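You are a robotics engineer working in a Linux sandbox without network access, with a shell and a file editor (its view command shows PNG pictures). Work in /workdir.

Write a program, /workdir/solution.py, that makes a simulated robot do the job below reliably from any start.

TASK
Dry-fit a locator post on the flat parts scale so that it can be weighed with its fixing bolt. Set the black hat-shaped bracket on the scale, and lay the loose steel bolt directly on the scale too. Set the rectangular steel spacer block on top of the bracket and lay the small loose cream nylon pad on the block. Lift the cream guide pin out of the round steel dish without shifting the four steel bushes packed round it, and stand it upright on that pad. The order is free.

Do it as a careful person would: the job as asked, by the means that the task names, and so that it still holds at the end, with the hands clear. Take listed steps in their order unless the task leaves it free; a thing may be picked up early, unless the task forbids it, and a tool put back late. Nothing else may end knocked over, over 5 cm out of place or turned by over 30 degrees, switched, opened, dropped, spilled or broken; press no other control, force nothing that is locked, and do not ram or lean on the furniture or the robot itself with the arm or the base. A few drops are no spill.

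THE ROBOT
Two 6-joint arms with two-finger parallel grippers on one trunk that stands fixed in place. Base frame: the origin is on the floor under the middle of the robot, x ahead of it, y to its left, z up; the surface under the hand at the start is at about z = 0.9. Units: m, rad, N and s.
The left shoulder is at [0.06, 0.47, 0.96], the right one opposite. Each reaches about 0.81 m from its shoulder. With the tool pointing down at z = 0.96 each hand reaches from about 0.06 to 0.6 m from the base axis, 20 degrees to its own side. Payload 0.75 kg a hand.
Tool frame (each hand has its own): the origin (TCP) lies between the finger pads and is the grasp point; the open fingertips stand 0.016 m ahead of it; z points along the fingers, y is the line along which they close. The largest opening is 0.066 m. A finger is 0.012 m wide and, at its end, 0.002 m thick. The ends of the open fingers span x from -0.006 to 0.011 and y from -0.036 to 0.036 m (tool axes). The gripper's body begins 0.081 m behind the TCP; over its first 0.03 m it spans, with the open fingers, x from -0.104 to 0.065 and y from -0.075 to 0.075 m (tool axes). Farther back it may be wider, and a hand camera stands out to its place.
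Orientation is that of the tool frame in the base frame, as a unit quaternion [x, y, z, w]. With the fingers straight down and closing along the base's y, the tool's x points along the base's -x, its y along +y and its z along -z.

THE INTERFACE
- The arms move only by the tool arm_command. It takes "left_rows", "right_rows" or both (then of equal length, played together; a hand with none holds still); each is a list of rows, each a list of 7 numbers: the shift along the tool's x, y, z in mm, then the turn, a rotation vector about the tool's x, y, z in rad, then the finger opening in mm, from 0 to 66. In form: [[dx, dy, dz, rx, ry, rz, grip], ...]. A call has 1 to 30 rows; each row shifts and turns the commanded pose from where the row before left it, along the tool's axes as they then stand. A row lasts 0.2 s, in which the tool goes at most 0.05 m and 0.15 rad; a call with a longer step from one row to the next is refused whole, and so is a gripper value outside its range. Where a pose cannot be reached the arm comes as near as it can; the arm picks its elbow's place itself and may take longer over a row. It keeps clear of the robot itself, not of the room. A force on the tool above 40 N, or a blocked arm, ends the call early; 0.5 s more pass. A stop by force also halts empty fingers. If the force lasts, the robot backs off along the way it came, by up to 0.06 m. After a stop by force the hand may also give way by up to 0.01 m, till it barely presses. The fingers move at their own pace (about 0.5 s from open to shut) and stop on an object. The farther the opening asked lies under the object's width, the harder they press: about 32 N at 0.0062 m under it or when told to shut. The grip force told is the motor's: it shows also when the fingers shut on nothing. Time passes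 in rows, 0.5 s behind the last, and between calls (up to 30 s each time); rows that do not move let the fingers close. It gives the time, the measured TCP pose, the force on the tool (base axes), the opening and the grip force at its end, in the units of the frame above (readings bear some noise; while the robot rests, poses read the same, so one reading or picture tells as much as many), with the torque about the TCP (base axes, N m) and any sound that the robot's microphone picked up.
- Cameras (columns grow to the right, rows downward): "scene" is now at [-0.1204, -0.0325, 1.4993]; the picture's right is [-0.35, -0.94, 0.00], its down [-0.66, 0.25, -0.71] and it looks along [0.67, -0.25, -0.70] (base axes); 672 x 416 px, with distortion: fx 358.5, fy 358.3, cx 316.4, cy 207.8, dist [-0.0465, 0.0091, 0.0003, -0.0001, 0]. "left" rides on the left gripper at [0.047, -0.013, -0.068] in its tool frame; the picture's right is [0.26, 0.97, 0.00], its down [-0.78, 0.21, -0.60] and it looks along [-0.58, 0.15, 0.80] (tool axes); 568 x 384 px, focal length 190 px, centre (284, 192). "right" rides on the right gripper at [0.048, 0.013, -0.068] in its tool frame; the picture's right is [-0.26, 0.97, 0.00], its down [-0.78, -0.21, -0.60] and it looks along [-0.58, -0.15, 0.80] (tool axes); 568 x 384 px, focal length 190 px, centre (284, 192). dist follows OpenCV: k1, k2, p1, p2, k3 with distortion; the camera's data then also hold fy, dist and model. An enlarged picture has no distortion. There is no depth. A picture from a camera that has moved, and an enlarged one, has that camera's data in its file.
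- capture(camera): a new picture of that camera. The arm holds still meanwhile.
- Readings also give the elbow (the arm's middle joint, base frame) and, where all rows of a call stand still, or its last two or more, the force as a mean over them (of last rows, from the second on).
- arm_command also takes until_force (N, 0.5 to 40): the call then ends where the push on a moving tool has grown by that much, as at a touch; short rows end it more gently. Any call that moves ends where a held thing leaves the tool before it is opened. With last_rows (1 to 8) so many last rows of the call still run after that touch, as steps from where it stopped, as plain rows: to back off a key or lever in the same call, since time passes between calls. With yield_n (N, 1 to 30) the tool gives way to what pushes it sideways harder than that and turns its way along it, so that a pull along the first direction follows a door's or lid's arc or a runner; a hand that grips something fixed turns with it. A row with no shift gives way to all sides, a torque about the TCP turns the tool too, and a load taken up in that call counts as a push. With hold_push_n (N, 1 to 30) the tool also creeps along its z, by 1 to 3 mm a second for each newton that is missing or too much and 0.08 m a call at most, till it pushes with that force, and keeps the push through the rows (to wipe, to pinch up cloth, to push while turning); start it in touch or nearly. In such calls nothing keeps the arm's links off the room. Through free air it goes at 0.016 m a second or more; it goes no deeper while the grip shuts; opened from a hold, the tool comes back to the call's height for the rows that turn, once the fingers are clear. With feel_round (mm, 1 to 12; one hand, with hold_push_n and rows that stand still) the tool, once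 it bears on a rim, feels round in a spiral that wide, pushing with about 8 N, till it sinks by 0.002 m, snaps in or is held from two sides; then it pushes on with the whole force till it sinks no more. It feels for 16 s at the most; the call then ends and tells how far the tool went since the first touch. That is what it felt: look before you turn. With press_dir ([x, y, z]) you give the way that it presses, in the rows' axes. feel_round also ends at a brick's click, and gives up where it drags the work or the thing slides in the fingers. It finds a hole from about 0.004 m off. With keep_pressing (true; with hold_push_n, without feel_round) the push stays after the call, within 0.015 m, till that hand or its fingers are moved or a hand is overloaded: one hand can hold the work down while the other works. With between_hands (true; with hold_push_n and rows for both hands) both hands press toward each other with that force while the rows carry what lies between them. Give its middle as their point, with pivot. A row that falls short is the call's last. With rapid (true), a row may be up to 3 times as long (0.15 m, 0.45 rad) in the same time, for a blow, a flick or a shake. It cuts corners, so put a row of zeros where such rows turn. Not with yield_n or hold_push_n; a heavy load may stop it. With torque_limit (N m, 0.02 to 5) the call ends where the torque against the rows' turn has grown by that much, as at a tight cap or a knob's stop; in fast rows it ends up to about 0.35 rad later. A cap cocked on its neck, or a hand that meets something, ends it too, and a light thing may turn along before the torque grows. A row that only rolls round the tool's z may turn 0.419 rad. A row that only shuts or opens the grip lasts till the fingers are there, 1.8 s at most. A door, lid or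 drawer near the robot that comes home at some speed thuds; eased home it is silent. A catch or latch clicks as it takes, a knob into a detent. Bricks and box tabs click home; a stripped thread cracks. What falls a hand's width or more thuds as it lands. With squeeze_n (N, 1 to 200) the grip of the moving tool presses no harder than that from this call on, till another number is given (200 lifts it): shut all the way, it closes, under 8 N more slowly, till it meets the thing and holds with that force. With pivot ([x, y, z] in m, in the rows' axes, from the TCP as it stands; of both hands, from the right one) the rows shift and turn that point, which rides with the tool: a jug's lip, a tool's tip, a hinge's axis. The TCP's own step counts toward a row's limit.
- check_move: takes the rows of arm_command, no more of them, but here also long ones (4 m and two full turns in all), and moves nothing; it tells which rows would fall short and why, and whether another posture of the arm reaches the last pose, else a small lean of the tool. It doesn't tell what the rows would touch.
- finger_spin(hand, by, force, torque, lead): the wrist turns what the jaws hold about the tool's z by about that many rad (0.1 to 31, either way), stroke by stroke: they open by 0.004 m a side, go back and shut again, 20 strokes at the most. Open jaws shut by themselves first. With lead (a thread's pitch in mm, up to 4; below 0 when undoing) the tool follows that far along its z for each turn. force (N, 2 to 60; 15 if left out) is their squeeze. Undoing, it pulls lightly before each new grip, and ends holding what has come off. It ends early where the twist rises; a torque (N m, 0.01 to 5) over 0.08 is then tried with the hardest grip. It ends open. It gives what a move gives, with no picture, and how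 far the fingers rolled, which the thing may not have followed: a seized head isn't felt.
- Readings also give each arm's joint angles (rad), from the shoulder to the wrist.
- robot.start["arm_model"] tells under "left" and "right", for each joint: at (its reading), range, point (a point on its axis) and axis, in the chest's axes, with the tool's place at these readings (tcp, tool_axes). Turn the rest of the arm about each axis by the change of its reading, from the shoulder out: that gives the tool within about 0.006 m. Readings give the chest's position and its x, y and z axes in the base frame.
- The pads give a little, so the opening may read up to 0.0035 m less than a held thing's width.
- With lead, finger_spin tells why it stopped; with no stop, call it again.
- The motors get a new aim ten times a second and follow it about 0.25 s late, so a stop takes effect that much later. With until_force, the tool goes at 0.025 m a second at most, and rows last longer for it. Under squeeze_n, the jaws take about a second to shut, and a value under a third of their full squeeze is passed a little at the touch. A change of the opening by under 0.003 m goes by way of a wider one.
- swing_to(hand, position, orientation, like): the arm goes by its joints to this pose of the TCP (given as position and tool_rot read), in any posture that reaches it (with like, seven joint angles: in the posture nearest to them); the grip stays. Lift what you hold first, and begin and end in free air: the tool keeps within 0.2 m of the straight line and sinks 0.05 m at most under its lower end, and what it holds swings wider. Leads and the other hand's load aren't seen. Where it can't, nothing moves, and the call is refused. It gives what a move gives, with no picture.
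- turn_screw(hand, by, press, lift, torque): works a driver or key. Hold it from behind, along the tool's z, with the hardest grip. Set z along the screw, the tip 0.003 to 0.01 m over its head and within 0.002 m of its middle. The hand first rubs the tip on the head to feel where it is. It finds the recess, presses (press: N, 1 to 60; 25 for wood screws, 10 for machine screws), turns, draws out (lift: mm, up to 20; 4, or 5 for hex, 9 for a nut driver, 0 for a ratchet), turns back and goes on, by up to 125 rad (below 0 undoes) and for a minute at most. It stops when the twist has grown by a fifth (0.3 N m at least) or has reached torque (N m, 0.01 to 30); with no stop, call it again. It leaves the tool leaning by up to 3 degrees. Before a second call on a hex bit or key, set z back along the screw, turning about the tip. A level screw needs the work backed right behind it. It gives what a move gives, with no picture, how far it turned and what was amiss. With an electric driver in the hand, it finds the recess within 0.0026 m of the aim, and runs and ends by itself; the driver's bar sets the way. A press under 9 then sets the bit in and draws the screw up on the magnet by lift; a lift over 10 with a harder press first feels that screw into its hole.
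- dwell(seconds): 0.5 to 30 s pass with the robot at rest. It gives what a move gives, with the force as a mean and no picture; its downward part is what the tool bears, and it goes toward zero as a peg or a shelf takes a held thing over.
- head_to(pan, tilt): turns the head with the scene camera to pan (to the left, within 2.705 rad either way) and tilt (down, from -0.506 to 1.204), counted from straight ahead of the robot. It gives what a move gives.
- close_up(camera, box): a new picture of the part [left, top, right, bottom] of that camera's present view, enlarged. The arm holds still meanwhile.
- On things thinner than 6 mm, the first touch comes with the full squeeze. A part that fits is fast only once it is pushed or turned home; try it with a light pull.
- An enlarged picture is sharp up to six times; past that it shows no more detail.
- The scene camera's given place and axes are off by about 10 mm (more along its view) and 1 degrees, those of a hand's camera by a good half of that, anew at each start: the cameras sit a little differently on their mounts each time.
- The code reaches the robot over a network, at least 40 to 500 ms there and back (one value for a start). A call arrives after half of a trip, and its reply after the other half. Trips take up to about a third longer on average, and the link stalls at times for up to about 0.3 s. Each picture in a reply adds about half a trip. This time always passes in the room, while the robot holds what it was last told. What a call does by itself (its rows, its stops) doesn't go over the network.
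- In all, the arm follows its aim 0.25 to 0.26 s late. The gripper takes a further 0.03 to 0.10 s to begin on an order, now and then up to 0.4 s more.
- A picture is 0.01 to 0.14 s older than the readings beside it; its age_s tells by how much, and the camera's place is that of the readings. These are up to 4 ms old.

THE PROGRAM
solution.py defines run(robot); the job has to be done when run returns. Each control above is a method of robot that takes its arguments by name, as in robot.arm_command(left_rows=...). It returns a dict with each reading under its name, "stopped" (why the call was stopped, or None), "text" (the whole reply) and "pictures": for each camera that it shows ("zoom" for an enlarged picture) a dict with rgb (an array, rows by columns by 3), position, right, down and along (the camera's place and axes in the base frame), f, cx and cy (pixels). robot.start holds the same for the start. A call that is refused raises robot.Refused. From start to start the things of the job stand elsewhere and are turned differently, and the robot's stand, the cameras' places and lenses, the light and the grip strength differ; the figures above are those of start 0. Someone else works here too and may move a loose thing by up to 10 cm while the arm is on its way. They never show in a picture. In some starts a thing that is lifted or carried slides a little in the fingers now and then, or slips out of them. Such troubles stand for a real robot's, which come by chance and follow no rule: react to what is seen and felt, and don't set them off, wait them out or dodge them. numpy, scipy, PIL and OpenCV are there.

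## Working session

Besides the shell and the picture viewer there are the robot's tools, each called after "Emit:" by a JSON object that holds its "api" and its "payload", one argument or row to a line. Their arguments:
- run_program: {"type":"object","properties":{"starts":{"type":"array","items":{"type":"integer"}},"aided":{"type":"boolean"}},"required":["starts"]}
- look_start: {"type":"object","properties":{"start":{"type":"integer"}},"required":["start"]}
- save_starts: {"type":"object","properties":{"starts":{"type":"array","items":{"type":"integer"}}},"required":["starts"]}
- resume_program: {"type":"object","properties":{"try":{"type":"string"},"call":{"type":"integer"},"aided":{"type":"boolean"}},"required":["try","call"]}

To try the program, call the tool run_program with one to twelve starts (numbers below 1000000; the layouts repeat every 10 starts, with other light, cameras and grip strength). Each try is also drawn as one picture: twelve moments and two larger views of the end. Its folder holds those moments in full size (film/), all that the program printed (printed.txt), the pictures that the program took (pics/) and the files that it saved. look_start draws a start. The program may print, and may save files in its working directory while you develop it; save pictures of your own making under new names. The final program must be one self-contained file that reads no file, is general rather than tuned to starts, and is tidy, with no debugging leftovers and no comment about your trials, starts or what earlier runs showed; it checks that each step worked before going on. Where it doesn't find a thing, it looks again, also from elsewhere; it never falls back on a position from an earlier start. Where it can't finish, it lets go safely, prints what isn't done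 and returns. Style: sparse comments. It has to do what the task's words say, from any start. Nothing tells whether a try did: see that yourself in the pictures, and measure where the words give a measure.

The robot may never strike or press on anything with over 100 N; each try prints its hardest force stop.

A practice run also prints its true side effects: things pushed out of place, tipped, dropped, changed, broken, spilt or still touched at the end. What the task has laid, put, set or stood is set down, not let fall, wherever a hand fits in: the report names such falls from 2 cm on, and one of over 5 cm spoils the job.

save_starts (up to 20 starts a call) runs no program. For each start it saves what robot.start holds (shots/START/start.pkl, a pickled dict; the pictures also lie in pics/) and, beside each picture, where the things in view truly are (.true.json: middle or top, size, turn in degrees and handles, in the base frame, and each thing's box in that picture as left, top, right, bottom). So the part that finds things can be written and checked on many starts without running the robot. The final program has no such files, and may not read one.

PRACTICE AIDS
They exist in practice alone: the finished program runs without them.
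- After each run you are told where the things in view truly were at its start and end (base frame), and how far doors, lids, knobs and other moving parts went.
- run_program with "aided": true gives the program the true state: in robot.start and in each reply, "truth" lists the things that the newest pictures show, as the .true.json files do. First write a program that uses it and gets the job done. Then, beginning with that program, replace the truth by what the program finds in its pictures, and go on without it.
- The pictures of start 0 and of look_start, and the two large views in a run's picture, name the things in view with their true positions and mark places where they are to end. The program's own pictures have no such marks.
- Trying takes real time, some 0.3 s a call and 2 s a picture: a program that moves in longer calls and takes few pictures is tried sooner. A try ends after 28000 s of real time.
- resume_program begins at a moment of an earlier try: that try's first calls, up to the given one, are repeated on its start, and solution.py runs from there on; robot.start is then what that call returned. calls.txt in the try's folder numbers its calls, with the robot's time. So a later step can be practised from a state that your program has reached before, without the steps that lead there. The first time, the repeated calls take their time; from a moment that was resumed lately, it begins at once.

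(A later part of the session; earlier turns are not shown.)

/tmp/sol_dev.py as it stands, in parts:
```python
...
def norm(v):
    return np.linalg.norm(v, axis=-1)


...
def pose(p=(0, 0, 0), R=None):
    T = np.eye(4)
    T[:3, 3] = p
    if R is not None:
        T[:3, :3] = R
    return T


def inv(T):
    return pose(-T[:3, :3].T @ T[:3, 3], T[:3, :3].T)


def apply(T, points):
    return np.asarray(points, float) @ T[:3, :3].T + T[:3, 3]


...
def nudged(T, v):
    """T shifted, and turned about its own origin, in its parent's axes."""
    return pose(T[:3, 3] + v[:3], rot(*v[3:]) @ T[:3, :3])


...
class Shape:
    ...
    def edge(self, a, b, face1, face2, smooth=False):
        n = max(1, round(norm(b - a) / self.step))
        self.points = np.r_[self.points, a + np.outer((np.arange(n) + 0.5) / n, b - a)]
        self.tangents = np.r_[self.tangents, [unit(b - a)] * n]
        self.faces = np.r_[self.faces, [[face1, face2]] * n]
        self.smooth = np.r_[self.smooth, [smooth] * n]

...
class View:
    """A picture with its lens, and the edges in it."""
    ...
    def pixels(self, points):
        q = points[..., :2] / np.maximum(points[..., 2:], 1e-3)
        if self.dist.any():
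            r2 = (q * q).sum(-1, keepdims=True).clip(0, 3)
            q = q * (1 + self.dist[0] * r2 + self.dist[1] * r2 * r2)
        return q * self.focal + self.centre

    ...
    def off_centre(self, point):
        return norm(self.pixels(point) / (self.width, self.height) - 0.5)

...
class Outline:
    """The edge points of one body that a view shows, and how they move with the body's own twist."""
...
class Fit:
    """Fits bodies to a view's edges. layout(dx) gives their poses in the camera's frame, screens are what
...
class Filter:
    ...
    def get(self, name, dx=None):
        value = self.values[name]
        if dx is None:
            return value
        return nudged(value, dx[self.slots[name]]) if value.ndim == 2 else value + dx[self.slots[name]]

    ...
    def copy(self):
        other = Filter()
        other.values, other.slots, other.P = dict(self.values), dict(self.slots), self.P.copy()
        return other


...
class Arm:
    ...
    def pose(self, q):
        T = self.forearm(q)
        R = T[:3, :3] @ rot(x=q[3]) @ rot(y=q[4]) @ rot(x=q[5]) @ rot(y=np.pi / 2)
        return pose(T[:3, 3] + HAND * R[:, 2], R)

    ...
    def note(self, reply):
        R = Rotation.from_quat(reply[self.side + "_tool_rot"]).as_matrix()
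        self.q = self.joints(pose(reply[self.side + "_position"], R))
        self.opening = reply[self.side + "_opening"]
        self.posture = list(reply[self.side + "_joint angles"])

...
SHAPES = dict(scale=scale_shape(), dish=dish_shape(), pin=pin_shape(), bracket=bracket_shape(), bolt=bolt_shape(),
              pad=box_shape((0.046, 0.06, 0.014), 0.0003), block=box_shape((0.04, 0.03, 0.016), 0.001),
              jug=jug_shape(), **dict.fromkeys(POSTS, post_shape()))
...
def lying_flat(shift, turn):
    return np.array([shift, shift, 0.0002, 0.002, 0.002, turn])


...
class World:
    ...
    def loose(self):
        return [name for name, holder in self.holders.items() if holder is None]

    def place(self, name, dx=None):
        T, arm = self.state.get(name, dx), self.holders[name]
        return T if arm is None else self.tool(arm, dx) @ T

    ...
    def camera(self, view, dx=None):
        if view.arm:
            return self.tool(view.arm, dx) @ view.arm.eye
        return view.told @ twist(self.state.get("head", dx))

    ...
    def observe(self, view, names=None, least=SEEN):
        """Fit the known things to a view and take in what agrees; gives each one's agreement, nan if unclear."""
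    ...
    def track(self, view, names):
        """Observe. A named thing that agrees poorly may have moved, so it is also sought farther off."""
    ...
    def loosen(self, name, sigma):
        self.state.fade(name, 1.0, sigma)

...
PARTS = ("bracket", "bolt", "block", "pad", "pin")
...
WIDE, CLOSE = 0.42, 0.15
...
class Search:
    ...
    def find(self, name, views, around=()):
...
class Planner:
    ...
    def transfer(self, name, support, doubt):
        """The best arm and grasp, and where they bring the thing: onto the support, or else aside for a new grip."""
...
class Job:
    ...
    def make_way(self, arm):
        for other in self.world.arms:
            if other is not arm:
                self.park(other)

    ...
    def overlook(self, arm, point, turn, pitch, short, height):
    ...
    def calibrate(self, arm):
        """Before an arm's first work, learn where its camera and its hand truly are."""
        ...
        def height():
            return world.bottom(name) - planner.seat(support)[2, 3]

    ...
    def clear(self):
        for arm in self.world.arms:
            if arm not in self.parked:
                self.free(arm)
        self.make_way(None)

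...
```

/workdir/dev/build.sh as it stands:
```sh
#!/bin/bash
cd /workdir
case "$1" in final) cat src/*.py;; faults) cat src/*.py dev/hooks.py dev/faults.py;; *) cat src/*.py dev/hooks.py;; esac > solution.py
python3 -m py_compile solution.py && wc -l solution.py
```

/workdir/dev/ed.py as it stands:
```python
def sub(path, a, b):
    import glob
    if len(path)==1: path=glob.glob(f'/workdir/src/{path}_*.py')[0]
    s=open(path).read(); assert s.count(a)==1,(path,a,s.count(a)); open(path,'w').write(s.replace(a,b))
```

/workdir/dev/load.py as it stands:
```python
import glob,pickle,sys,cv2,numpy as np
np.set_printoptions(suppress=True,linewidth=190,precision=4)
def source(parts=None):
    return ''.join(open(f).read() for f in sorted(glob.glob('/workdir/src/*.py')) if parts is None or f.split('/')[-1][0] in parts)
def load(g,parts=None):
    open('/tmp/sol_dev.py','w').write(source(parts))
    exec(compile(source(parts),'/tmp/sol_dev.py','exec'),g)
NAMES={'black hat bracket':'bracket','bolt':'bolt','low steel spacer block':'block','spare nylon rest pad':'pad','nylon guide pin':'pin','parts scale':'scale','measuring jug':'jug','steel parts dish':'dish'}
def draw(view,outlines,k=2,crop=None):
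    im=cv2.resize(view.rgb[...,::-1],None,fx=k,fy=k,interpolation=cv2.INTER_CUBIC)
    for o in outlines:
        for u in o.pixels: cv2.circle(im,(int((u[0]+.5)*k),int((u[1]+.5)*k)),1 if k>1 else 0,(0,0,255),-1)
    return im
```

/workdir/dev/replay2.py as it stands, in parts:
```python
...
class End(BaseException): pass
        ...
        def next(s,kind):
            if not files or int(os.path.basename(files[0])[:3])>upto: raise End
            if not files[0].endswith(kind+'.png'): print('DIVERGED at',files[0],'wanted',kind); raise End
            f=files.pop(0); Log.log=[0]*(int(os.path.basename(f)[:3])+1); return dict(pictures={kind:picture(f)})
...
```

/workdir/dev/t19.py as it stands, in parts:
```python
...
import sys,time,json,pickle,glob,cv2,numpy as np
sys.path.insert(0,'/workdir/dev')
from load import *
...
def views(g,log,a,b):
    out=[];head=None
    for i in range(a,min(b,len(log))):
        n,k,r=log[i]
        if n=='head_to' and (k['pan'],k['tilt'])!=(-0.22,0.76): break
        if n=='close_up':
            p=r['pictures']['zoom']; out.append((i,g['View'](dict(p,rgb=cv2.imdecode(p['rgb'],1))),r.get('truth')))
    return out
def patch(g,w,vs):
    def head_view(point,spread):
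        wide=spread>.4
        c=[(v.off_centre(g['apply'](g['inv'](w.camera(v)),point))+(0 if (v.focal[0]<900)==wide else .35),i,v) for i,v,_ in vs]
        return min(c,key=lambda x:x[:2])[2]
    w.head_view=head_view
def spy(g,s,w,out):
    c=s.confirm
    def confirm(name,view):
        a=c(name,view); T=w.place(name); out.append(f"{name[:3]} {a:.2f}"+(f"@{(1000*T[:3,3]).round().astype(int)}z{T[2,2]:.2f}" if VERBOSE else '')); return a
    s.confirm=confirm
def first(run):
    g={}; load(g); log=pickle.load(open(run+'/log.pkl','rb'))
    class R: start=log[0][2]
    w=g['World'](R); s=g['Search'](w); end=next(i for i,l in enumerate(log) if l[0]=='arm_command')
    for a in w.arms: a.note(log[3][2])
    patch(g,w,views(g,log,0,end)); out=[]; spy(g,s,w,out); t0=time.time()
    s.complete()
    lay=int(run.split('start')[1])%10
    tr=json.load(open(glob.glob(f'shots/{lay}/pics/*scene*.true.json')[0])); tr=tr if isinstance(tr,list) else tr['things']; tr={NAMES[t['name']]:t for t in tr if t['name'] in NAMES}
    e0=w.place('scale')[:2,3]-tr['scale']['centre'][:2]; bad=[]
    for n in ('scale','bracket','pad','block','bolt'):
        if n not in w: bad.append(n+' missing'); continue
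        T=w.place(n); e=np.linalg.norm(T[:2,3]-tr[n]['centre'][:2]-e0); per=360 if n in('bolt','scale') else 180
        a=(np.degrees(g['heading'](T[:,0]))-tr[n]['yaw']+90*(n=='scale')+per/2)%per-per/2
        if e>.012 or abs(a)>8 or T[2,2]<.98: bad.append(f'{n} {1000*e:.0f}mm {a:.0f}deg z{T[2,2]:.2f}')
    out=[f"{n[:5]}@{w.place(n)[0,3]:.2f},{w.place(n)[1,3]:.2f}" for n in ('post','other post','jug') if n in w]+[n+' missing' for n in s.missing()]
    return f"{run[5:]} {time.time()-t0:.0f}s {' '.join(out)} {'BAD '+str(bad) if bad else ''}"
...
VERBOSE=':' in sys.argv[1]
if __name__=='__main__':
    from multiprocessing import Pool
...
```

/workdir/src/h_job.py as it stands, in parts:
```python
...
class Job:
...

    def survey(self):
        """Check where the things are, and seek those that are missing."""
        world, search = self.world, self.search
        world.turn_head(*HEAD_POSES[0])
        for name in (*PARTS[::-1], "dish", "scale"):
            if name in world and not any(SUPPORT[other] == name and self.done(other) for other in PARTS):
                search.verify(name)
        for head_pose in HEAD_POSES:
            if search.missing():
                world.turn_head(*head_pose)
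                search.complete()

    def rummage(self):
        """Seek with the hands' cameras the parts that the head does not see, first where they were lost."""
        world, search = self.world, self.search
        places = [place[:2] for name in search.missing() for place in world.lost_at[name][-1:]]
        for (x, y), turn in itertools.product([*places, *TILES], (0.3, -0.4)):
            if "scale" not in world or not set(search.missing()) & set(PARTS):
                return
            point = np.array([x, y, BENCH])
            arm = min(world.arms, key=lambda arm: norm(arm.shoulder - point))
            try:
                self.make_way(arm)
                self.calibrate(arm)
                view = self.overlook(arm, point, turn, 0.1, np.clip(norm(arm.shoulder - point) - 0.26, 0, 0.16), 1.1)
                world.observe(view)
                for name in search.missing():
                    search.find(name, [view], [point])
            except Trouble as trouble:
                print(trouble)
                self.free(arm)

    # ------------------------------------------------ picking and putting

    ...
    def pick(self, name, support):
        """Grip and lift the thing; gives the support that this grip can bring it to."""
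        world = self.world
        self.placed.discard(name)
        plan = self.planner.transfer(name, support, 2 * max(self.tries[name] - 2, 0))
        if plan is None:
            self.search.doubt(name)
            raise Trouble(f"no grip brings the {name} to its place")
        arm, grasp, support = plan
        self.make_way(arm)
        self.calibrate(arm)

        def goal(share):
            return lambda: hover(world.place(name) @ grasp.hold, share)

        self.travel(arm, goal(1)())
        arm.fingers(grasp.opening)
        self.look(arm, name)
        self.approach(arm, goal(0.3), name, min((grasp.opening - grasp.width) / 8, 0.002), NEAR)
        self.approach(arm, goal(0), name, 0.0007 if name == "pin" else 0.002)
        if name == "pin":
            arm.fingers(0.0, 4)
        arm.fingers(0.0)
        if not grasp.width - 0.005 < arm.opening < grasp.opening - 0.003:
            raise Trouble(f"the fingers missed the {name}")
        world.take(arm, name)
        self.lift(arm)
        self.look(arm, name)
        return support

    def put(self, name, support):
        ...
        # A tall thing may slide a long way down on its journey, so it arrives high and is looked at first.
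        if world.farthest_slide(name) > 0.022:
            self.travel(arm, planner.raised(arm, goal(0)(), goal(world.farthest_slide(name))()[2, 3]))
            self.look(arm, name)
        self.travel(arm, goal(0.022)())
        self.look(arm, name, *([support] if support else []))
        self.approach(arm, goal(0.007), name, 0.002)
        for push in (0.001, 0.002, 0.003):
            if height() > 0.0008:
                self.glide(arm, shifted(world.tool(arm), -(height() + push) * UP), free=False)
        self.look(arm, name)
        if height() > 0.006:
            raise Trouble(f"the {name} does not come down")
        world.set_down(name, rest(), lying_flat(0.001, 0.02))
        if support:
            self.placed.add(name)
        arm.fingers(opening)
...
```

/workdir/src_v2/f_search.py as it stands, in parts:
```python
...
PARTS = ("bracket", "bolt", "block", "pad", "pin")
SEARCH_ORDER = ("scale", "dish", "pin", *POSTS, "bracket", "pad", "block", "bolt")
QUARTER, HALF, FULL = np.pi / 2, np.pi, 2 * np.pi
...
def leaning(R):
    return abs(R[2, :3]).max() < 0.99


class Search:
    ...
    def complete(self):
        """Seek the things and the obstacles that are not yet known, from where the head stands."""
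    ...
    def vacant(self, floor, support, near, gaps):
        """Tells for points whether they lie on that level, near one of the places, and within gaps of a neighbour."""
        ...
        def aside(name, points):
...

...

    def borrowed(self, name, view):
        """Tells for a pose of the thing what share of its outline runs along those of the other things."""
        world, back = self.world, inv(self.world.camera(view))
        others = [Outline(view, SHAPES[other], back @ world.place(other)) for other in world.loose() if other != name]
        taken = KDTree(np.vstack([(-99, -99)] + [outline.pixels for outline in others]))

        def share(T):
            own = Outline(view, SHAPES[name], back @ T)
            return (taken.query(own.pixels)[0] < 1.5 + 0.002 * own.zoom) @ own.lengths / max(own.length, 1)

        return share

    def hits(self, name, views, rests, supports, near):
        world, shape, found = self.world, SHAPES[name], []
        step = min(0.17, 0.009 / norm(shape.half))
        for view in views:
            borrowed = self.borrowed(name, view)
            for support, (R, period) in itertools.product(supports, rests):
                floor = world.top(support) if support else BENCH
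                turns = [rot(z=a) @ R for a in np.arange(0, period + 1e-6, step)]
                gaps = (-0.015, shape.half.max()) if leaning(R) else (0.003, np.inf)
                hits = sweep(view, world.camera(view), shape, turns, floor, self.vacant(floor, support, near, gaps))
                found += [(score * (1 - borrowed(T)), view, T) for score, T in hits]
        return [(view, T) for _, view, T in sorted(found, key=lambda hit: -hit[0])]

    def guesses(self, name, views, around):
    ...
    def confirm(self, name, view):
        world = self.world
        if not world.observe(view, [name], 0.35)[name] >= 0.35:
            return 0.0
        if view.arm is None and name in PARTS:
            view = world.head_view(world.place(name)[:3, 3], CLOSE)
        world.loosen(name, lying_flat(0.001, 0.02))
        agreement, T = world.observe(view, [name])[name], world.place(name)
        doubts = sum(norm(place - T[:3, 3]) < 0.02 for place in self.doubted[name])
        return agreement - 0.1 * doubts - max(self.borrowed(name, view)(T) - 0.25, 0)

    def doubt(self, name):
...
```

```bash
cd /workdir && grep -E "^\[(11[4-9]|12[0-3]|15[4-9]|16[0-3])\]" runs/021_start71/trace.txt | grep -E "drive|fingers" | cut -c1-150; python3 - <<'EOF'
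import glob,pickle,re,sys,numpy as np
sys.path.insert(0,'dev'); from load import *
g={}; load(g,'abcd'); np.set_printoptions(precision=1,suppress=True)
rows=[]
for d in sorted(glob.glob('runs/01[36]_*')+glob.glob('runs/02[01]_*')):
    lag=pickle.load(open(d+'/lag.pkl','rb')); A=g['Arm'].__new__(g['Arm']); A.shoulder=np.zeros(3)
    grp=[]
    for side,q0,path,aim,q,pace,free,b0,load_ in lag+[(0,0,0,0,0,0,True,0,0)]:
        if not free: grp.append((load_,A.pose(q0)[:3,3],A.pose(path[-1])[:3,3],A.pose(q)[:3,3]))
        elif grp: rows.append((d[5:],grp)); grp=[]
import collections
N={.9:'bracket',.4:'bolt/pad',1.5:'block',1.2:'pin'}; S=collections.defaultdict(list)
for d,grp in rows:
    side=1000*np.linalg.norm((grp[-1][3]-grp[0][1])[:2]); S[N[grp[0][0]],len(grp)].append(side)
    if side>3.5: print(d,N[grp[0][0]],' | '.join(f"ask {1000*(a[2]-b[2]):.1f} got {1000*(a[2]-c[2]):.1f} side {1000*np.linalg.norm((c-a)[:2]):.1f}" for _,a,b,c in grp))
for k in sorted(S): print(k,len(S[k]),np.percentile(S[k],[50,90,100]))
EOF
```

```text
[114] drive right 18mm miss [-0.6  1.6  1.5] q [ 2.2  1.3 -5.9  0.9  2.2  0.5] F [ 5.2  2.9 -0.7]
[116] drive right 17mm miss [-0.8  0.1  2.1] q [ 2.4 -4.4 -1.4 -9.5  1.8  9.5] F [-12.   -7.3  -6.3]
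[118] drive right 10mm miss [0.8 1.2 2.6] q [ 0.1 -1.5 -1.4  8.8 -4.9 -1.7] F [5.9 4.7 0.9]
[119] drive right 4mm miss [0.9 0.8 3.9] q [-0.7 -2.  -5.8  4.2  1.3  3.3] F [ 0.  -0.7 -1.4]
[120] drive right 5mm miss [0.9 1.3 4.7] q [-1.1 -1.4 -7.6  9.   2.4 -1.8] F [9.3 7.5 2.5]
[122] fingers (0.0616,) 0.0614 0.1
[123] drive right 52mm miss [-0.5  1.  -0.3] q [ 0.7  1.   1.8  8.2 -2.2 -9.6] F [10.2  7.8  3.4]
[154] drive right 70mm miss [-0.4  0.5  2.5] q [ 1.9 -3.5 -1.5 -3.3 -0.9  4.6] F [2.7 2.4 1.4]
[156] drive right 14mm miss [-0.1  0.7  0.3] q [ 1.8 -0.1 -0.9 -2.2 -2.3  1.3] F [ 4.8  4.1 -0.7]
[158] drive right 8mm miss [0.6 1.5 3.9] q [ 0.7 -3.2 -2.7  4.1 -6.   3.1] F [13.2 11.1  4.9]
[159] drive right 5mm miss [0.6 1.3 3.4] q [-1.1 -3.1  0.3 11.4 -7.  -0.2] F [17.7 14.3  5.8]
[160] drive right 4mm miss [0.4 0.9 4.1] q [-0.3 -3.4 -3.6  4.8 -1.7  2.5] F [1.7 0.4 1.1]
[162] fingers (0.066,) 0.0659 0.0
[163] drive right 54mm miss [ 0.1 -0.6  0.2] q [ 0.  -3.4  4.7 -2.9 -3.2  5.8] F [14.5 10.8  6. ]
013_start23 block ask 8.8 got 5.8 side 0.5 | ask 4.0 got -0.2 side 1.4 | ask 5.0 got -0.4 side 2.5
016_start41 block ask 7.8 got 5.7 side 1.0 | ask 3.2 got 0.0 side 1.4 | ask 4.1 got -0.0 side 1.5
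016_start43 block ask 8.6 got 6.4 side 1.1 | ask 3.2 got 0.0 side 0.9 | ask 4.1 got -0.1 side 1.9
016_start45 block ask 9.3 got 6.9 side 1.0 | ask 3.3 got 0.1 side 1.7 | ask 4.0 got 0.1 side 1.8
016_start47 block ask 7.6 got 3.6 side 1.6 | ask 5.1 got 0.1 side 1.4 | ask 5.8 got 0.4 side 1.8
021_start71 block ask 10.0 got 7.4 side 1.4 | ask 3.5 got -0.4 side 1.2 | ask 4.8 got 0.1 side 1.6
021_start71 bolt/pad ask 8.3 got 4.4 side 1.6 | ask 4.5 got 1.1 side 1.5 | ask 4.1 got -0.0 side 1.0
('block', 1) 2 [0.7 0.9 0.9]
('block', 2) 3 [2.7 2.9 3. ]
('block', 3) 19 [3.1 4.3 4.5]
('bolt/pad', 1) 41 [0.9 1.6 2. ]
('bolt/pad', 2) 3 [1.4 2.4 2.6]
('bolt/pad', 3) 3 [2.2 3.7 4.1]
('bracket', 1) 22 [1.  1.7 2.1]
('bracket', 2) 1 [1.2 1.2 1.2]
('pin', 1) 13 [1.1 2.1 2.6]
('pin', 2) 5 [1.3 1.7 1.9]
('pin', 3) 6 [1.5 2.3 2.4]
```

```bash
cd /workdir && python3 - <<'EOF'
import sys; sys.path.insert(0,'dev')
from ed import sub
s=open('src/f_search.py').read()
a=s.index('    def borrowed(self'); b=s.index('    def hits(self')
sub('f',s[a:b],'''    def overlaps(self, name, view):
        """Tells for a pose of the thing what shares of its outline run along other things' and lie behind them."""
        world, back = self.world, inv(self.world.camera(view))
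        others = [(SHAPES[other], back @ world.place(other), -0.001) for other in world.loose() if other != name]
        taken = KDTree(np.vstack([(-99, -99)] + [Outline(view, shape, T).pixels for shape, T, _ in others]))

        def shares(T):
            own, shown = (Outline(view, SHAPES[name], back @ T, screens) for screens in ((), others))
            borrowed = taken.query(own.pixels)[0] < 1.5 + 0.002 * own.zoom
            return np.array([borrowed @ own.lengths, own.length - shown.length]) / max(own.length, 1)

        return shares

''')
sub('f','''            borrowed = self.borrowed(name, view)
''','''            overlaps = self.overlaps(name, view)
''')
sub('f','''score * (1 - borrowed(T))''','''score * (1 - overlaps(T) @ (1, 0.3))''')
sub('f','''self.borrowed(name, view)(T) - 0.25''','''self.overlaps(name, view)(T)[0] - 0.25''')
sub('h','''            if height() > 0.0008:''','''            if height() > 0.8 * push:''')
EOF
awk 'length>120{print FILENAME": "FNR}' src/*.py
cat > dev/t22.py <<'EOF'
"""first survey of the resumed try 021 from its logged pictures"""
import sys; sys.path.insert(0,'/workdir/dev'); sys.argv.append('x')
from t19 import *
g={}; load(g); log=pickle.load(open('runs/021_start71/log.pkl','rb'))
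class R: start=log[0][2]
g['SEARCH_ORDER']=("scale","dish","pin",*g['POSTS'],"bracket","block","bolt","pad")
w=g['World'](R); s=g['Search'](w); patch(g,w,views(g,log,0,33)); out=[]; spy(g,s,w,out)
for n,p in dict(bracket=(.469,-.008,.929),bolt=(.536,-.029,.927),block=(.471,-.007,.948),pad=(.471,-.007,.963),pin=(.35,-.117,.955)).items(): w.lost_at[n].append(np.array(p))
s.complete(); print({n:(1000*w.place(n)[:3,3]).round() for n in g['PARTS'] if n in w})
EOF
export OMP_NUM_THREADS=1; python3 dev/t22.py; time timeout 500 python3 dev/t19.py runs/016_start4[0-9]
```

```text
{'bracket': array([471., -14., 929.]), 'bolt': array([519., -34., 943.]), 'block': array([497., -12., 926.]), 'pad': array([463., -67., 929.]), 'pin': array([ 354., -122.,  955.])}
016_start40 26s post@0.64,-0.36 other@0.65,0.42 jug@0.43,-0.62 
016_start41 28s post@0.70,-0.29 other@0.70,0.49 jug@0.50,-0.55 
016_start42 23s post@0.64,-0.34 other@0.65,0.45 jug@0.43,-0.60 
016_start43 35s post@0.67,-0.28 jug@0.46,-0.55 BAD ['bolt 496mm 82deg z1.00']
016_start44 30s post@0.66,-0.34 other@0.66,0.44 jug@0.45,-0.60 
016_start45 33s post@0.66,-0.32 other@0.65,0.46 jug@0.46,-0.58 bolt missing BAD ['bolt missing']
016_start46 25s post@0.67,-0.34 other@0.67,0.44 jug@0.46,-0.60 
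016_start47 25s post@0.65,-0.35 other@0.66,0.43 jug@0.44,-0.60 
016_start48 24s post@0.67,-0.33 other@0.67,0.45 jug@0.47,-0.60 
016_start49 14s post@0.68,-0.33 other@0.67,0.45 jug@0.47,-0.59 
real	1m37.464s
user	2m48.966s
sys	0m6.355s
```

```bash
cd /workdir && cat > dev/t23.py <<'EOF'
"""t23.py SRC_DIR RUN NAME: the hits and confirmations of one thing in a logged first survey"""
import sys; sys.path.insert(0,'/workdir/dev')
import t19; from t19 import *
t19.VERBOSE=True
d,run,name=sys.argv[1:4]
g={}; exec(''.join(open(f).read() for f in sorted(glob.glob(d+'/*.py'))),g); log=pickle.load(open(run+'/log.pkl','rb'))
class R: start=log[0][2]
w=g['World'](R); s=g['Search'](w); end=next(i for i,l in enumerate(log) if l[0]=='arm_command')
for a in w.arms: a.note(log[3][2])
patch(g,w,views(g,log,0,end)); out=[]; spy(g,s,w,out)
sw=g['sweep']
def sweep(view,cam,shape,*a):
    r=sw(view,cam,shape,*a)
    if shape is g['SHAPES'][name] and r: print('  sweep',' '.join(f"{x:.2f}@{T[0,3]:.3f},{T[1,3]:.3f},{np.degrees(g['heading'](T[:,0])):.0f}" for x,T in r[:5]))
    return r
g['sweep']=sweep
s.complete(); print(d,run,[o for o in out if o.startswith(name[:3])])
EOF
export OMP_NUM_THREADS=1; for r in 43 45; do python3 dev/t23.py src_v2 runs/016_start$r bolt > /tmp/a.txt & python3 dev/t23.py src runs/016_start$r bolt; wait; cat /tmp/a.txt; grep "see head.*bolt" runs/016_start$r/trace.txt | head -8 | cut -c1-80; done
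```

```text
  sweep 0.52@0.350,-0.338,-107 0.37@0.680,-0.313,-9 0.37@0.770,-0.686,156 0.35@0.595,-0.253,-107 0.34@0.725,-0.668,-19
  sweep 0.35@0.817,0.429,175 0.35@0.622,0.056,-107 0.33@0.735,0.291,-87 0.33@0.767,0.286,29 0.33@0.762,0.316,-175
  sweep 0.49@0.350,-0.335,-107 0.49@0.350,-0.338,-107 0.37@0.770,-0.685,156 0.36@0.677,-0.310,-9 0.34@0.715,-0.665,166
src runs/016_start43 ['bol 0.55@[ 351 -336  909]z1.00', 'bol 0.58@[ 353 -335  908]z1.00', 'bol 0.44@[ 770 -686  908]z1.00', 'bol nan@[ 770 -684  908]z1.00', 'bol 0.60@[ 725 -665  908]z1.00', 'bol 0.46@[ 726 -671  909]z1.00', 'bol 0.43@[ 348 -336  908]z1.00', 'bol 0.51@[ 348 -333  908]z1.00', 'bol 0.51@[ 348 -336  908]z1.00', 'bol 0.53@[ 348 -333  908]z1.00', 'bol 0.44@[ 769 -685  908]z1.00', 'bol nan@[ 769 -683  908]z1.00']
  sweep 0.52@0.350,-0.338,-107 0.37@0.680,-0.313,-9 0.37@0.770,-0.686,156 0.35@0.595,-0.253,-107 0.34@0.725,-0.668,-19
  sweep 0.35@0.817,0.429,175 0.34@0.622,0.056,-107 0.33@0.737,0.291,-97 0.33@0.767,0.286,29 0.32@0.762,0.316,-175
  sweep 0.49@0.350,-0.338,-107 0.37@0.770,-0.685,156 0.37@0.677,-0.310,-9 0.34@0.715,-0.665,166 0.34@0.592,-0.258,-97
src_v2 runs/016_start43 ['bol 0.61@[ 351 -336  909]z1.00', 'bol 0.51@[ 348 -333  908]z1.00', 'bol 0.44@[ 770 -686  908]z1.00', 'bol nan@[ 770 -684  908]z1.00', 'bol 0.59@[ 725 -665  908]z1.00', 'bol 0.46@[ 726 -671  909]z1.00', 'bol 0.45@[ 348 -336  908]z1.00', 'bol 0.53@[ 348 -333  908]z1.00', 'bol 0.44@[ 769 -685  908]z1.00', 'bol 0.00@[ 770 -685  908]z1.00', 'bol 0.00@[817 429 908]z1.00', 'bol 0.00@[817 429 908]z1.00']
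[12] see head  bolt 0.74
[13] see head  bolt 0.92
[13] see head  bolt 0.60
[14] see head  bolt 0.56
[14] see head  post 0.84 scale 0.97 dish 0.90 pin 0.88 bracket 0.86 pad 0.99 blo
[14] see head  post 0.84 scale 0.95 bracket 0.83 pad 0.99 block 0.70 bolt 0.63
[138] see head  scale 0.99 dish 0.97 pin 0.91 pad 0.90 bolt 0.78
[139] see head  scale 0.98 pin 0.90 bracket 0.87 pad 0.89 block 0.87 bolt 0.71
  sweep 0.47@0.387,-0.388,78 0.43@0.675,-0.346,-9 0.34@0.692,-0.311,-19 0.34@0.777,-0.413,-87 0.33@0.677,-0.678,-19
  sweep 0.38@0.660,0.498,19 0.37@0.752,0.255,29 0.35@0.802,0.400,175 0.35@0.747,0.285,-175 0.34@0.820,0.298,19
  sweep 0.49@0.385,-0.385,58 0.41@0.688,-0.348,-9 0.36@0.777,-0.410,-87 0.33@0.717,-0.695,166 0.32@0.677,-0.685,175
src runs/016_start45 ['bol 0.60@[ 388 -388  909]z1.00', 'bol 0.46@[ 385 -387  908]z1.00', 'bol 0.23@[ 676 -677  908]z1.00', 'bol 0.29@[ 680 -675  908]z1.00', 'bol 0.33@[ 718 -694  909]z1.00', 'bol 0.40@[ 720 -693  909]z1.00', 'bol 0.49@[ 383 -386  909]z1.00', 'bol 0.53@[ 382 -384  908]z1.00', 'bol 0.36@[749 253 908]z1.00', 'bol 0.00@[753 255 908]z1.00', 'bol 0.00@[803 400 908]z1.00', 'bol 0.00@[803 400 908]z1.00']
  sweep 0.47@0.388,-0.386,78 0.43@0.675,-0.346,-9 0.34@0.693,-0.311,-19 0.34@0.778,-0.413,-87 0.33@0.678,-0.678,-19
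  sweep 0.38@0.660,0.498,19 0.37@0.753,0.255,29 0.35@0.803,0.400,175 0.35@0.748,0.285,-175 0.34@0.818,0.295,19
  sweep 0.49@0.385,-0.385,58 0.41@0.687,-0.348,-9 0.36@0.777,-0.410,-87 0.33@0.717,-0.695,166 0.32@0.682,-0.678,156
src_v2 runs/016_start45 ['bol 0.61@[ 388 -388  909]z1.00', 'bol 0.42@[ 387 -382  908]z1.00', 'bol 0.23@[ 676 -677  908]z1.00', 'bol 0.33@[ 679 -675  908]z1.00', 'bol 0.34@[ 718 -694  909]z1.00', 'bol 0.41@[ 721 -693  909]z1.00', 'bol 0.47@[ 383 -386  909]z1.00', 'bol 0.54@[ 382 -384  908]z1.00', 'bol 0.32@[749 253 908]z1.00', 'bol 0.00@[753 255 908]z1.00', 'bol 0.00@[803 400 908]z1.00', 'bol 0.00@[803 400 908]z1.00']
[12] see head  bolt 0.62
[13] see head  bolt 0.62
[13] see head  bolt 0.54
[14] see head  bolt 0.41
[14] see head  bolt 0.49
[15] see head  bolt 0.31
[15] see head  bolt 0.39
[16] see head  bolt 0.41
```

```bash
cd /workdir; cat > dev/t24.py <<'EOF'
"""bolt close-ups of logged first surveys: cache (view, camera, start pose), then fit and draw"""
import sys; sys.path.insert(0,'/workdir/dev'); sys.argv.append('x')
from t19 import *
import os,re
def collect(run):
    g={}; load(g); log=pickle.load(open(run+'/log.pkl','rb'))
    class R: start=log[0][2]
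    w=g['World'](R); s=g['Search'](w); end=next(i for i,l in enumerate(log) if l[0]=='arm_command')
    for a in w.arms: a.note(log[3][2])
    vs=views(g,log,0,end); patch(g,w,vs); tiles=[w.head_view((x,y,.9),.42) for x,y in g['TILES']]
    s.find('scale',tiles)
    lay=int(run.split('start')[1])%10
    tr=json.load(open(glob.glob(f'shots/{lay}/pics/*scene*.true.json')[0])); tr=tr if isinstance(tr,list) else tr['things']; tr={NAMES[t['name']]:t for t in tr if t['name'] in NAMES}
    e0=np.r_[w.place('scale')[:2,3]-tr['scale']['centre'][:2],0]
    T=g['pose'](np.r_[(tr['bolt']['centre']+e0)[:2],.9085],g['rot'](z=np.radians(tr['bolt']['yaw'])))
    c=[(v.off_centre(g['apply'](g['inv'](w.camera(v)),T[:3,3])),i,v) for i,v,_ in vs if v.focal[0]>1500]
    _,i,v=min(c,key=lambda x:x[:2]); p=log[i][2]['pictures']['zoom']
    ghosts=[(dict(log[j][2]['pictures']['zoom']),w.camera(u)) for o,j,u in c if o>.8]
    return run,p,w.camera(v),T,ghosts
if __name__=='__main__':
    from multiprocessing import Pool
    runs=sorted(glob.glob('runs/01[236]_*'))
    pickle.dump(Pool(2).map(collect,runs),open('dev/bolts.pkl','wb'))
EOF
cat > dev/t25.py <<'EOF'
import sys; sys.path.insert(0,'/workdir/dev')
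from load import *
g={}; load(g); globals().update({k:v for k,v in g.items() if k[0]!='_'})
def fit(shape,p,cam,T,sig=(.005,.005,.0002,.002,.002,.1)):
    v=View(dict(p,rgb=cv2.imdecode(p['rgb'],1)))
    f=Fit(v,[shape],lambda dx:(inv(cam)@nudged(T,dx))[None],np.diag(sig)); return v,f,nudged(T,f.shift)
def tile(v,f,T,cam,text,plain=False):
    u=v.pixels(apply(inv(cam),T[:3,3])).astype(int); im=v.rgb[...,::-1].copy()
    im=cv2.resize(im,None,fx=1.5,fy=1.5,interpolation=cv2.INTER_CUBIC)
    for q in [] if plain else f.outlines[0].pixels: cv2.circle(im,(int((q[0]+.5)*1.5),int((q[1]+.5)*1.5)),1,(0,0,255),-1)
    im=cv2.getRectSubPix(im,(300,280),(1.5*u[0],1.5*u[1])); cv2.putText(im,text,(3,14),0,.5,(0,255,255),1); return im
D=pickle.load(open('dev/bolts.pkl','rb'))
if __name__=='__main__':
    R=[]
    for run,p,cam,T,_ in D:
        v,f,S=fit(SHAPES['bolt'],p,cam,T); v,f,S=fit(SHAPES['bolt'],p,cam,S,(.001,.001,.0002,.002,.002,.02)); R.append((f.agreement[0],run[5:],v,f,S,cam))
    R.sort(key=lambda r:r[0]); print([f'{r[1][-2:]}:{r[0]:.2f}' for r in R])
    cv2.imwrite('view/bolts.png',np.vstack([np.hstack([tile(v,f,S,cam,f'{n} {a:.2f}',pl) for a,n,v,f,S,cam in R[:5]]) for pl in (0,1)]))
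EOF
export OMP_NUM_THREADS=1; time python3 dev/t24.py && python3 dev/t25.py
```

```text
['45:0.79', '11:0.80', '25:0.82', '48:0.83', '24:0.84', 't5:0.84', '27:0.84', 't8:0.84', '41:0.85', '51:0.85', '20:0.86', '47:0.86', '21:0.86', '49:0.87', '26:0.88', '46:0.88', '40:0.89', '50:0.89', '42:0.89', '23:0.90', 't9:0.90', '44:0.91', '12:0.91', '22:0.91', '43:0.91', '29:0.92', '28:0.92', 't7:0.92']
real	0m40.481s
user	1m4.793s
sys	0m4.043s
```

View /workdir/view/bolts.png

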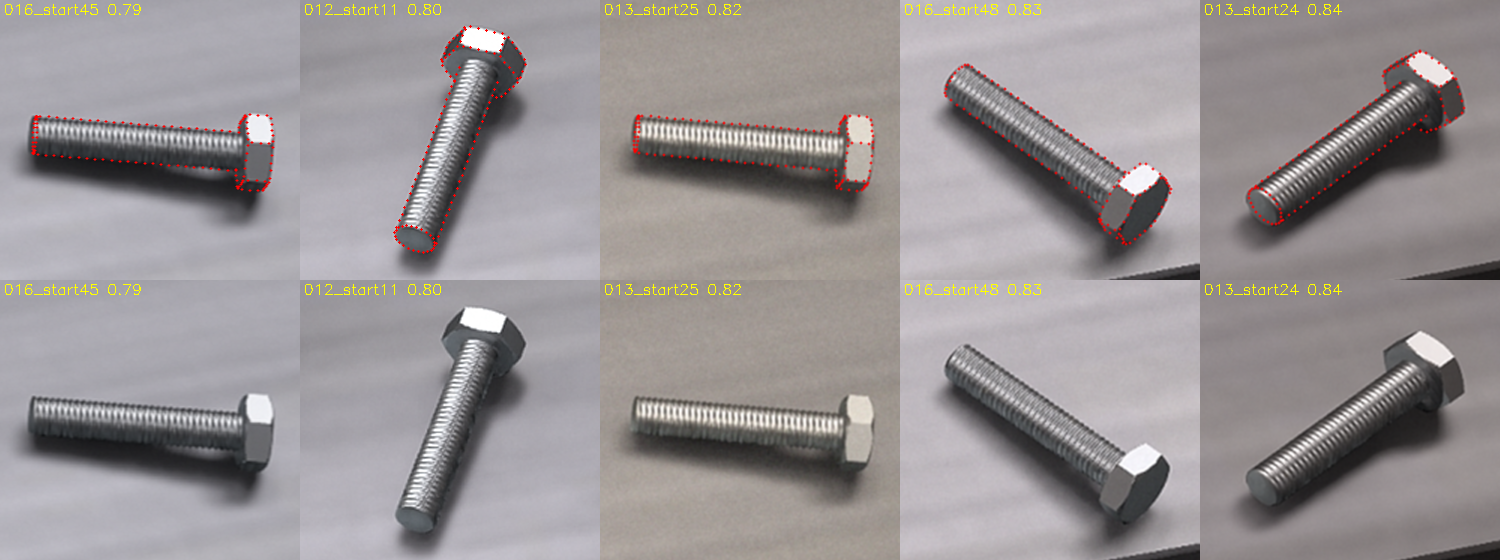

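```bash
cd /workdir && python3 - <<'EOF'
import sys; sys.path.insert(0,'dev')
from ed import sub
sub('f','''        if view.arm is None and name in PARTS:
            view = world.head_view(world.place(name)[:3, 3], CLOSE)
        world.loosen(name, lying_flat(0.001, 0.02))
''','''        if view.arm is None and name in PARTS:
            view = world.head_view(world.place(name)[:3, 3], CLOSE)
            # The wide view's fit may hang on a shadow's edge.
            world.loosen(name, lying_flat(0.003, 0.15))
            world.observe(view, [name], 0.35)
        world.loosen(name, lying_flat(0.001, 0.02))
''')
s=open('dev/t19.py').read()
s=s.replace('''    out=[f"{n[:5]}@{w.place(n)[0,3]:.2f},{w.place(n)[1,3]:.2f}" for n in ('post','other post','jug') if n in w]+''','''    out=[o for o in out if o[:3] in('bra','pad','blo','bol','pin')]+[n+' missing' for n in ('post','jug') if n not in w]+''').replace('Pool(3)','Pool(2)')
open('dev/t19.py','w').write(s)
EOF
export OMP_NUM_THREADS=1; time timeout 560 python3 dev/t19.py runs/016_* runs/013_* runs/012_* | cut -c1-200
```

```text
016_start40 28s pin 0.92 bra 0.88 pad 0.95 blo 0.79 bol 0.88 bol 0.47 
016_start41 31s pin 0.87 bra 0.90 pad 0.96 blo 0.82 bol 0.84 bol 0.42 
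016_start42 26s pin 0.87 bra 0.85 pad 0.94 blo 0.77 bol 0.89 bol 0.45 
016_start43 26s pin 0.90 bra 0.87 pad 0.97 blo 0.77 bol 0.89 bol 0.55 
016_start44 21s pin 0.91 bra 0.89 pad 0.95 blo 0.85 bol 0.90 bol 0.52 
016_start45 21s pin 0.89 bra 0.88 pad 0.93 blo 0.84 bol 0.82 bol 0.40 
016_start46 31s pin 0.90 bra 0.85 pad 0.94 blo 0.83 bol 0.90 bol 0.56 
016_start47 38s pin 0.93 bra 0.89 pad 0.93 blo 0.70 blo 0.42 blo 0.00 blo 0.72 bol 0.87 bol 0.64 
016_start48 24s pin 0.91 bra 0.82 pad 0.94 blo 0.67 blo 0.41 blo 0.27 blo 0.68 blo 0.42 bol 0.84 bol 0.56 
016_start49 20s pin 0.91 bra 0.87 pad 0.94 blo 0.83 bol 0.89 bol 0.69 
016_start50 24s pin 0.93 bra 0.89 pad 0.93 blo 0.80 bol 0.89 bol 0.48 
016_start51 26s pin 0.93 bra 0.91 pad 0.97 blo 0.84 bol 0.84 bol 0.38 
013_start20 26s pin 0.91 bra 0.89 pad 0.96 blo 0.79 bol 0.84 bol 0.54 
013_start21 28s pin 0.92 bra 0.89 pad 0.95 blo 0.85 bol 0.84 bol 0.38 
013_start22 32s pin 0.91 bra 0.84 pad 0.95 blo 0.80 bol 0.90 bol 0.50 
013_start23 31s pin 0.90 bra 0.88 pad 0.96 blo 0.76 bol 0.87 bol 0.53 
013_start24 32s pin 0.87 bra 0.90 pad 0.91 blo 0.75 bol 0.81 bol 0.46 
013_start25 31s pin 0.88 bra 0.90 pad 0.89 blo 0.85 bol 0.80 bol 0.68 
013_start26 30s pin 0.90 bra 0.84 pad 0.92 blo 0.75 bol 0.86 bol 0.55 
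013_start27 28s pin 0.90 bra 0.86 pad 0.89 blo 0.74 bol 0.83 bol 0.39 
013_start28 22s pin 0.92 bra 0.87 pad 0.96 blo 0.74 bol 0.93 bol 0.54 
013_start29 24s pin 0.89 bra 0.87 pad 0.95 blo 0.82 bol 0.91 bol 0.64 
012_start11 27s pin 0.93 bra 0.91 pad 0.97 blo 0.89 bol 0.82 bol 0.35 
012_start12 23s pin 0.93 bra 0.84 pad 0.94 blo 0.83 bol 0.93 bol 0.44 
012_start5 24s pin 0.89 bra 0.90 pad 0.97 blo 0.80 bol 0.84 bol 0.74 
012_start7 24s pin 0.89 bra 0.87 pad 0.93 blo 0.78 bol 0.91 bol 0.57 
012_start8 24s pin 0.92 bra 0.87 pad 0.97 blo 0.83 bol 0.82 bol 0.58 
012_start9 22s pin 0.90 bra 0.90 pad 0.94 blo 0.89 bol 0.91 bol 0.70 
real	6m40.924s
user	10m11.107s
sys	1m55.850s
```

```bash
cd /workdir && python3 - <<'EOF'
s=open('dev/t22.py').read()
s=s.replace("s.complete();","""import t19; t19.VERBOSE=True
ov=s.overlaps
def overlaps(name,view):
    f=ov(name,view)
    def h(T):
        r=f(T)
        if name=='block' and np.linalg.norm(T[:2,3]-(.48,-.01))<.04 and T[2,2]>.99: print('  ',(1000*T[:3,3]).round(),r.round(2),S.get(T.tobytes()))
        return r
    return h
s.overlaps=overlaps; S={}; sw=g['sweep']
def sweep(*a):
    r=sw(*a); S.update({T.tobytes():round(float(x),2) for x,T in r}); return r
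g['sweep']=sweep
s.complete(); print([o for o in out if o[:3] in('blo','bol') and float(o[4:8])>.5]);""")
open('dev/t22.py','w').write(s)
EOF
export OMP_NUM_THREADS=1; python3 dev/t22.py
```

```text
   [498. -13. 926.] [0.12 0.  ] 0.5
   [500.  17. 926.] [0.45 0.03] 0.36
   [472. -14. 948.] [0.27 0.  ] 0.53
   [477.  16. 948.] [0.39 0.  ] 0.35
   [485. -46. 948.] [0.25 0.  ] 0.3
   [498. -12. 926.] [0.08 0.  ] 0.48
   [498.  18. 926.] [0.47 0.03] 0.37
   [472. -13. 948.] [0.28 0.  ] 0.54
   [452.  15. 948.] [0.62 0.  ] 0.36
   [474.  15. 948.] [0.45 0.  ] 0.33
   [489. -43. 948.] [0.29 0.  ] 0.32
   [497. -13. 926.] [0.07 0.  ] None
['blo 0.86@[497 -13 926]z1.00', 'bol 0.89@[513 -34 949]z1.00', 'bol 0.64@[512 -35 949]z1.00']
{'bracket': array([472., -14., 929.]), 'bolt': array([513., -34., 949.]), 'block': array([497., -12., 926.]), 'pad': array([462., -67., 926.]), 'pin': array([ 355., -122.,  955.])}
```

```bash
cd /workdir && python3 - <<'EOF'
import sys; sys.path.insert(0,'dev')
from ed import sub
sub('f','back @ world.place(other), -0.001)','back @ world.place(other), 0.0)')
sub('f','@ (1, 0.3))','@ (1, 0.5))')
sub('f','''    def vacant(self, floor, support, near, gaps):
        """Tells for points whether they lie on that level, near one of the places, and within gaps of a neighbour."""
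        world = self.world
''','''    def vacant(self, floor, support, near, leans):
        """Tells for points whether a thing could lie there, flat or leaning by up to leans, near one of the places."""
        world = self.world
''')
sub('f','''            free &= (gap > gaps[0]) & (gap < gaps[1])
''','''            free &= (gap > -0.015) & (gap < leans) if leans else gap > 0.003
''')
sub('f','''(aside(support, points) < 0.02) if support''','''(aside(support, points) < (0.02 if leans else 0.003)) if support''')
sub('f','''                gaps = (-0.015, shape.half.max()) if leaning(R) else (0.003, np.inf)
                hits = sweep(view, world.camera(view), shape, turns, floor, self.vacant(floor, support, near, gaps))
''','''                vacant = self.vacant(floor, support, near, leaning(R) * shape.half.max())
                hits = sweep(view, world.camera(view), shape, turns, floor, vacant)
''')
sub('f','''could lie there, flat or leaning by up to leans, near one of the places."""''','''could lie there, near one of the places; leans is its reach, or 0."""''')
EOF
awk 'length>120{print FILENAME": "FNR}' src/*.py; export OMP_NUM_THREADS=1; python3 dev/t22.py | tail -2 & python3 dev/t21.py pad | tail -5 | cut -c1-160; wait; sed -n '/def vacant/,/return test/p' src/f_search.py
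```

```text
pad 0.35 [763.6 371.6 907. ] 0.0
pad 0.61 [462.8 -67.9 925.9] 0.0
pad 0.62 [462.8 -67.9 925.9] 0.0
pad 0.85 [459.4 -66.3 925.3] 17.0
123 s []
['blo 0.89@[549 -46 909]z0.68', 'bol 0.73@[538 -35 927]z1.00']
{'bracket': array([471., -14., 929.]), 'bolt': array([538., -35., 927.]), 'block': array([549., -45., 909.]), 'pad': array([462., -67., 925.]), 'pin': array([ 354., -122.,  955.])}
    def vacant(self, floor, support, near, leans):
        """Tells for points whether a thing could lie there, near one of the places; leans is its reach, or 0."""
        world = self.world
        neighbours = [name for name in world.loose()
                      if name != "jug" and world.top(name) > floor + 0.005 > world.bottom(name)]

        def aside(name, points):
            return SHAPES[name].distance(apply(inv(world.place(name)), points) * (1, 1, 0))

        def test(points):
            gap = np.min([np.ones(len(points))] + [aside(name, points) for name in neighbours], 0)
            free = ((points[:, :2] > WORKSPACE[0]) & (points[:, :2] < WORKSPACE[1])).all(1)
            free &= (gap > -0.015) & (gap < leans) if leans else gap > 0.003
            if near:
                free &= np.any([norm(points[:, :2] - place[:2]) < STRAY for place in near], 0)
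            return free & (aside(support, points) < (0.02 if leans else 0.003)) if support else free

        return testTraceback (most recent call last):
  File "/workdir/dev/t21.py", line 25, in <module>
    RP.replay('runs/019_start71','runs/020_start71',setup=setup)
    ~~~~~~~~~^^^^^^^^^^^^^^^^^^^^^^^^^^^^^^^^^^^^^^^^^^^^^^^^^^^
  File "/workdir/dev/replay2.py", line 43, in replay
    if setup: setup(g,job)
              ~~~~~^^^^^^^
  File "/workdir/dev/t21.py", line 23, in setup
    G['echo']=True; print(job.planner.transfer('pad','block',0)[2])
                          ~~~~~~~~~~~~~~~~~~~~~~~~~~~~~~~~~~~~~^^^
TypeError: 'NoneType' object is not subscriptable
```

```bash
cd /workdir && python3 - <<'EOF'
import sys; sys.path.insert(0,'dev')
from ed import sub
sub('f','''        return [(view, T) for _, view, T in sorted(found, key=lambda hit: -hit[0])]
''','''        distinct = []
        for _, view, T in sorted(found, key=lambda hit: -hit[0]):
            if not any(norm(T[:3, 3] - U[:3, 3]) < 0.004 and T[2, :3] @ U[2, :3] > 0.99 for _, U in distinct):
                distinct.append((view, T))
        return distinct
''')
sub('f','''max(self.overlaps(name, view)(T)[0] - 0.25, 0)''','''(self.overlaps(name, view)(T) - (0.25, 0.45)).clip(0).sum()''')
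sub('h','''    def survey(self):''','''    def inspect(self, point, turn):
        """A view of the point from the nearer hand."""
        arm = min(self.world.arms, key=lambda arm: norm(arm.shoulder - point))
        self.make_way(arm)
        self.calibrate(arm)
        return self.overlook(arm, point, turn, 0.1, np.clip(norm(arm.shoulder - point) - 0.26, 0, 0.16), 1.1)

    def survey(self):''')
sub('h','''            arm = min(world.arms, key=lambda arm: norm(arm.shoulder - point))
            try:
                self.make_way(arm)
                self.calibrate(arm)
                view = self.overlook(arm, point, turn, 0.1, np.clip(norm(arm.shoulder - point) - 0.26, 0, 0.16), 1.1)
''','''            try:
                view = self.inspect(point, turn)
''')
sub('h','''                print(trouble)
                self.free(arm)

    # ------------------------------------------------ picking''','''                print(trouble)
                self.clear()

    # ------------------------------------------------ picking''')
sub('h','''        plan = self.planner.transfer(name, support, 2 * max(self.tries[name] - 2, 0))
        if plan is None:
''','''        doubt = 2 * max(self.tries[name] - 2, 0)
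        plan = self.planner.transfer(name, support, doubt)
        if plan is None:
            # The head alone is unsure how high a leaning thing lies.
            world.track(self.inspect(world.place(name)[:3, 3], 0.3), [name])
            plan = self.planner.transfer(name, support, doubt)
        if plan is None:
''')
EOF
awk 'length>120{print FILENAME": "FNR}' src/*.py; export OMP_NUM_THREADS=1; python3 dev/t22.py | tail -2 & python3 dev/t21.py pad 2>&1 | grep -E "^pad|^\[|^block|s \[" | tail -5 | cut -c1-160; wait
```

```text
pad nan [812.5 279.7 907. ] 0.0
pad 0.35 [763.6 371.6 907. ] 0.0
pad 0.61 [462.8 -67.9 925.9] 0.0
pad 0.85 [459.4 -66.3 925.3] 17.0
105 s []
['blo 0.87@[472 -12 948]z1.00', 'bol 0.51@[ 797 -678  909]z1.00', 'bol 0.82@[538 -34 927]z1.00', 'bol 0.62@[537 -33 927]z1.00']
{'bracket': array([471., -14., 929.]), 'bolt': array([538., -34., 927.]), 'block': array([472., -12., 948.]), 'pad': array([461., -67., 925.]), 'pin': array([ 354., -122.,  955.])}
```

```bash
cd /workdir && dev/build.sh faults
```

```text
1886 solution.py
```

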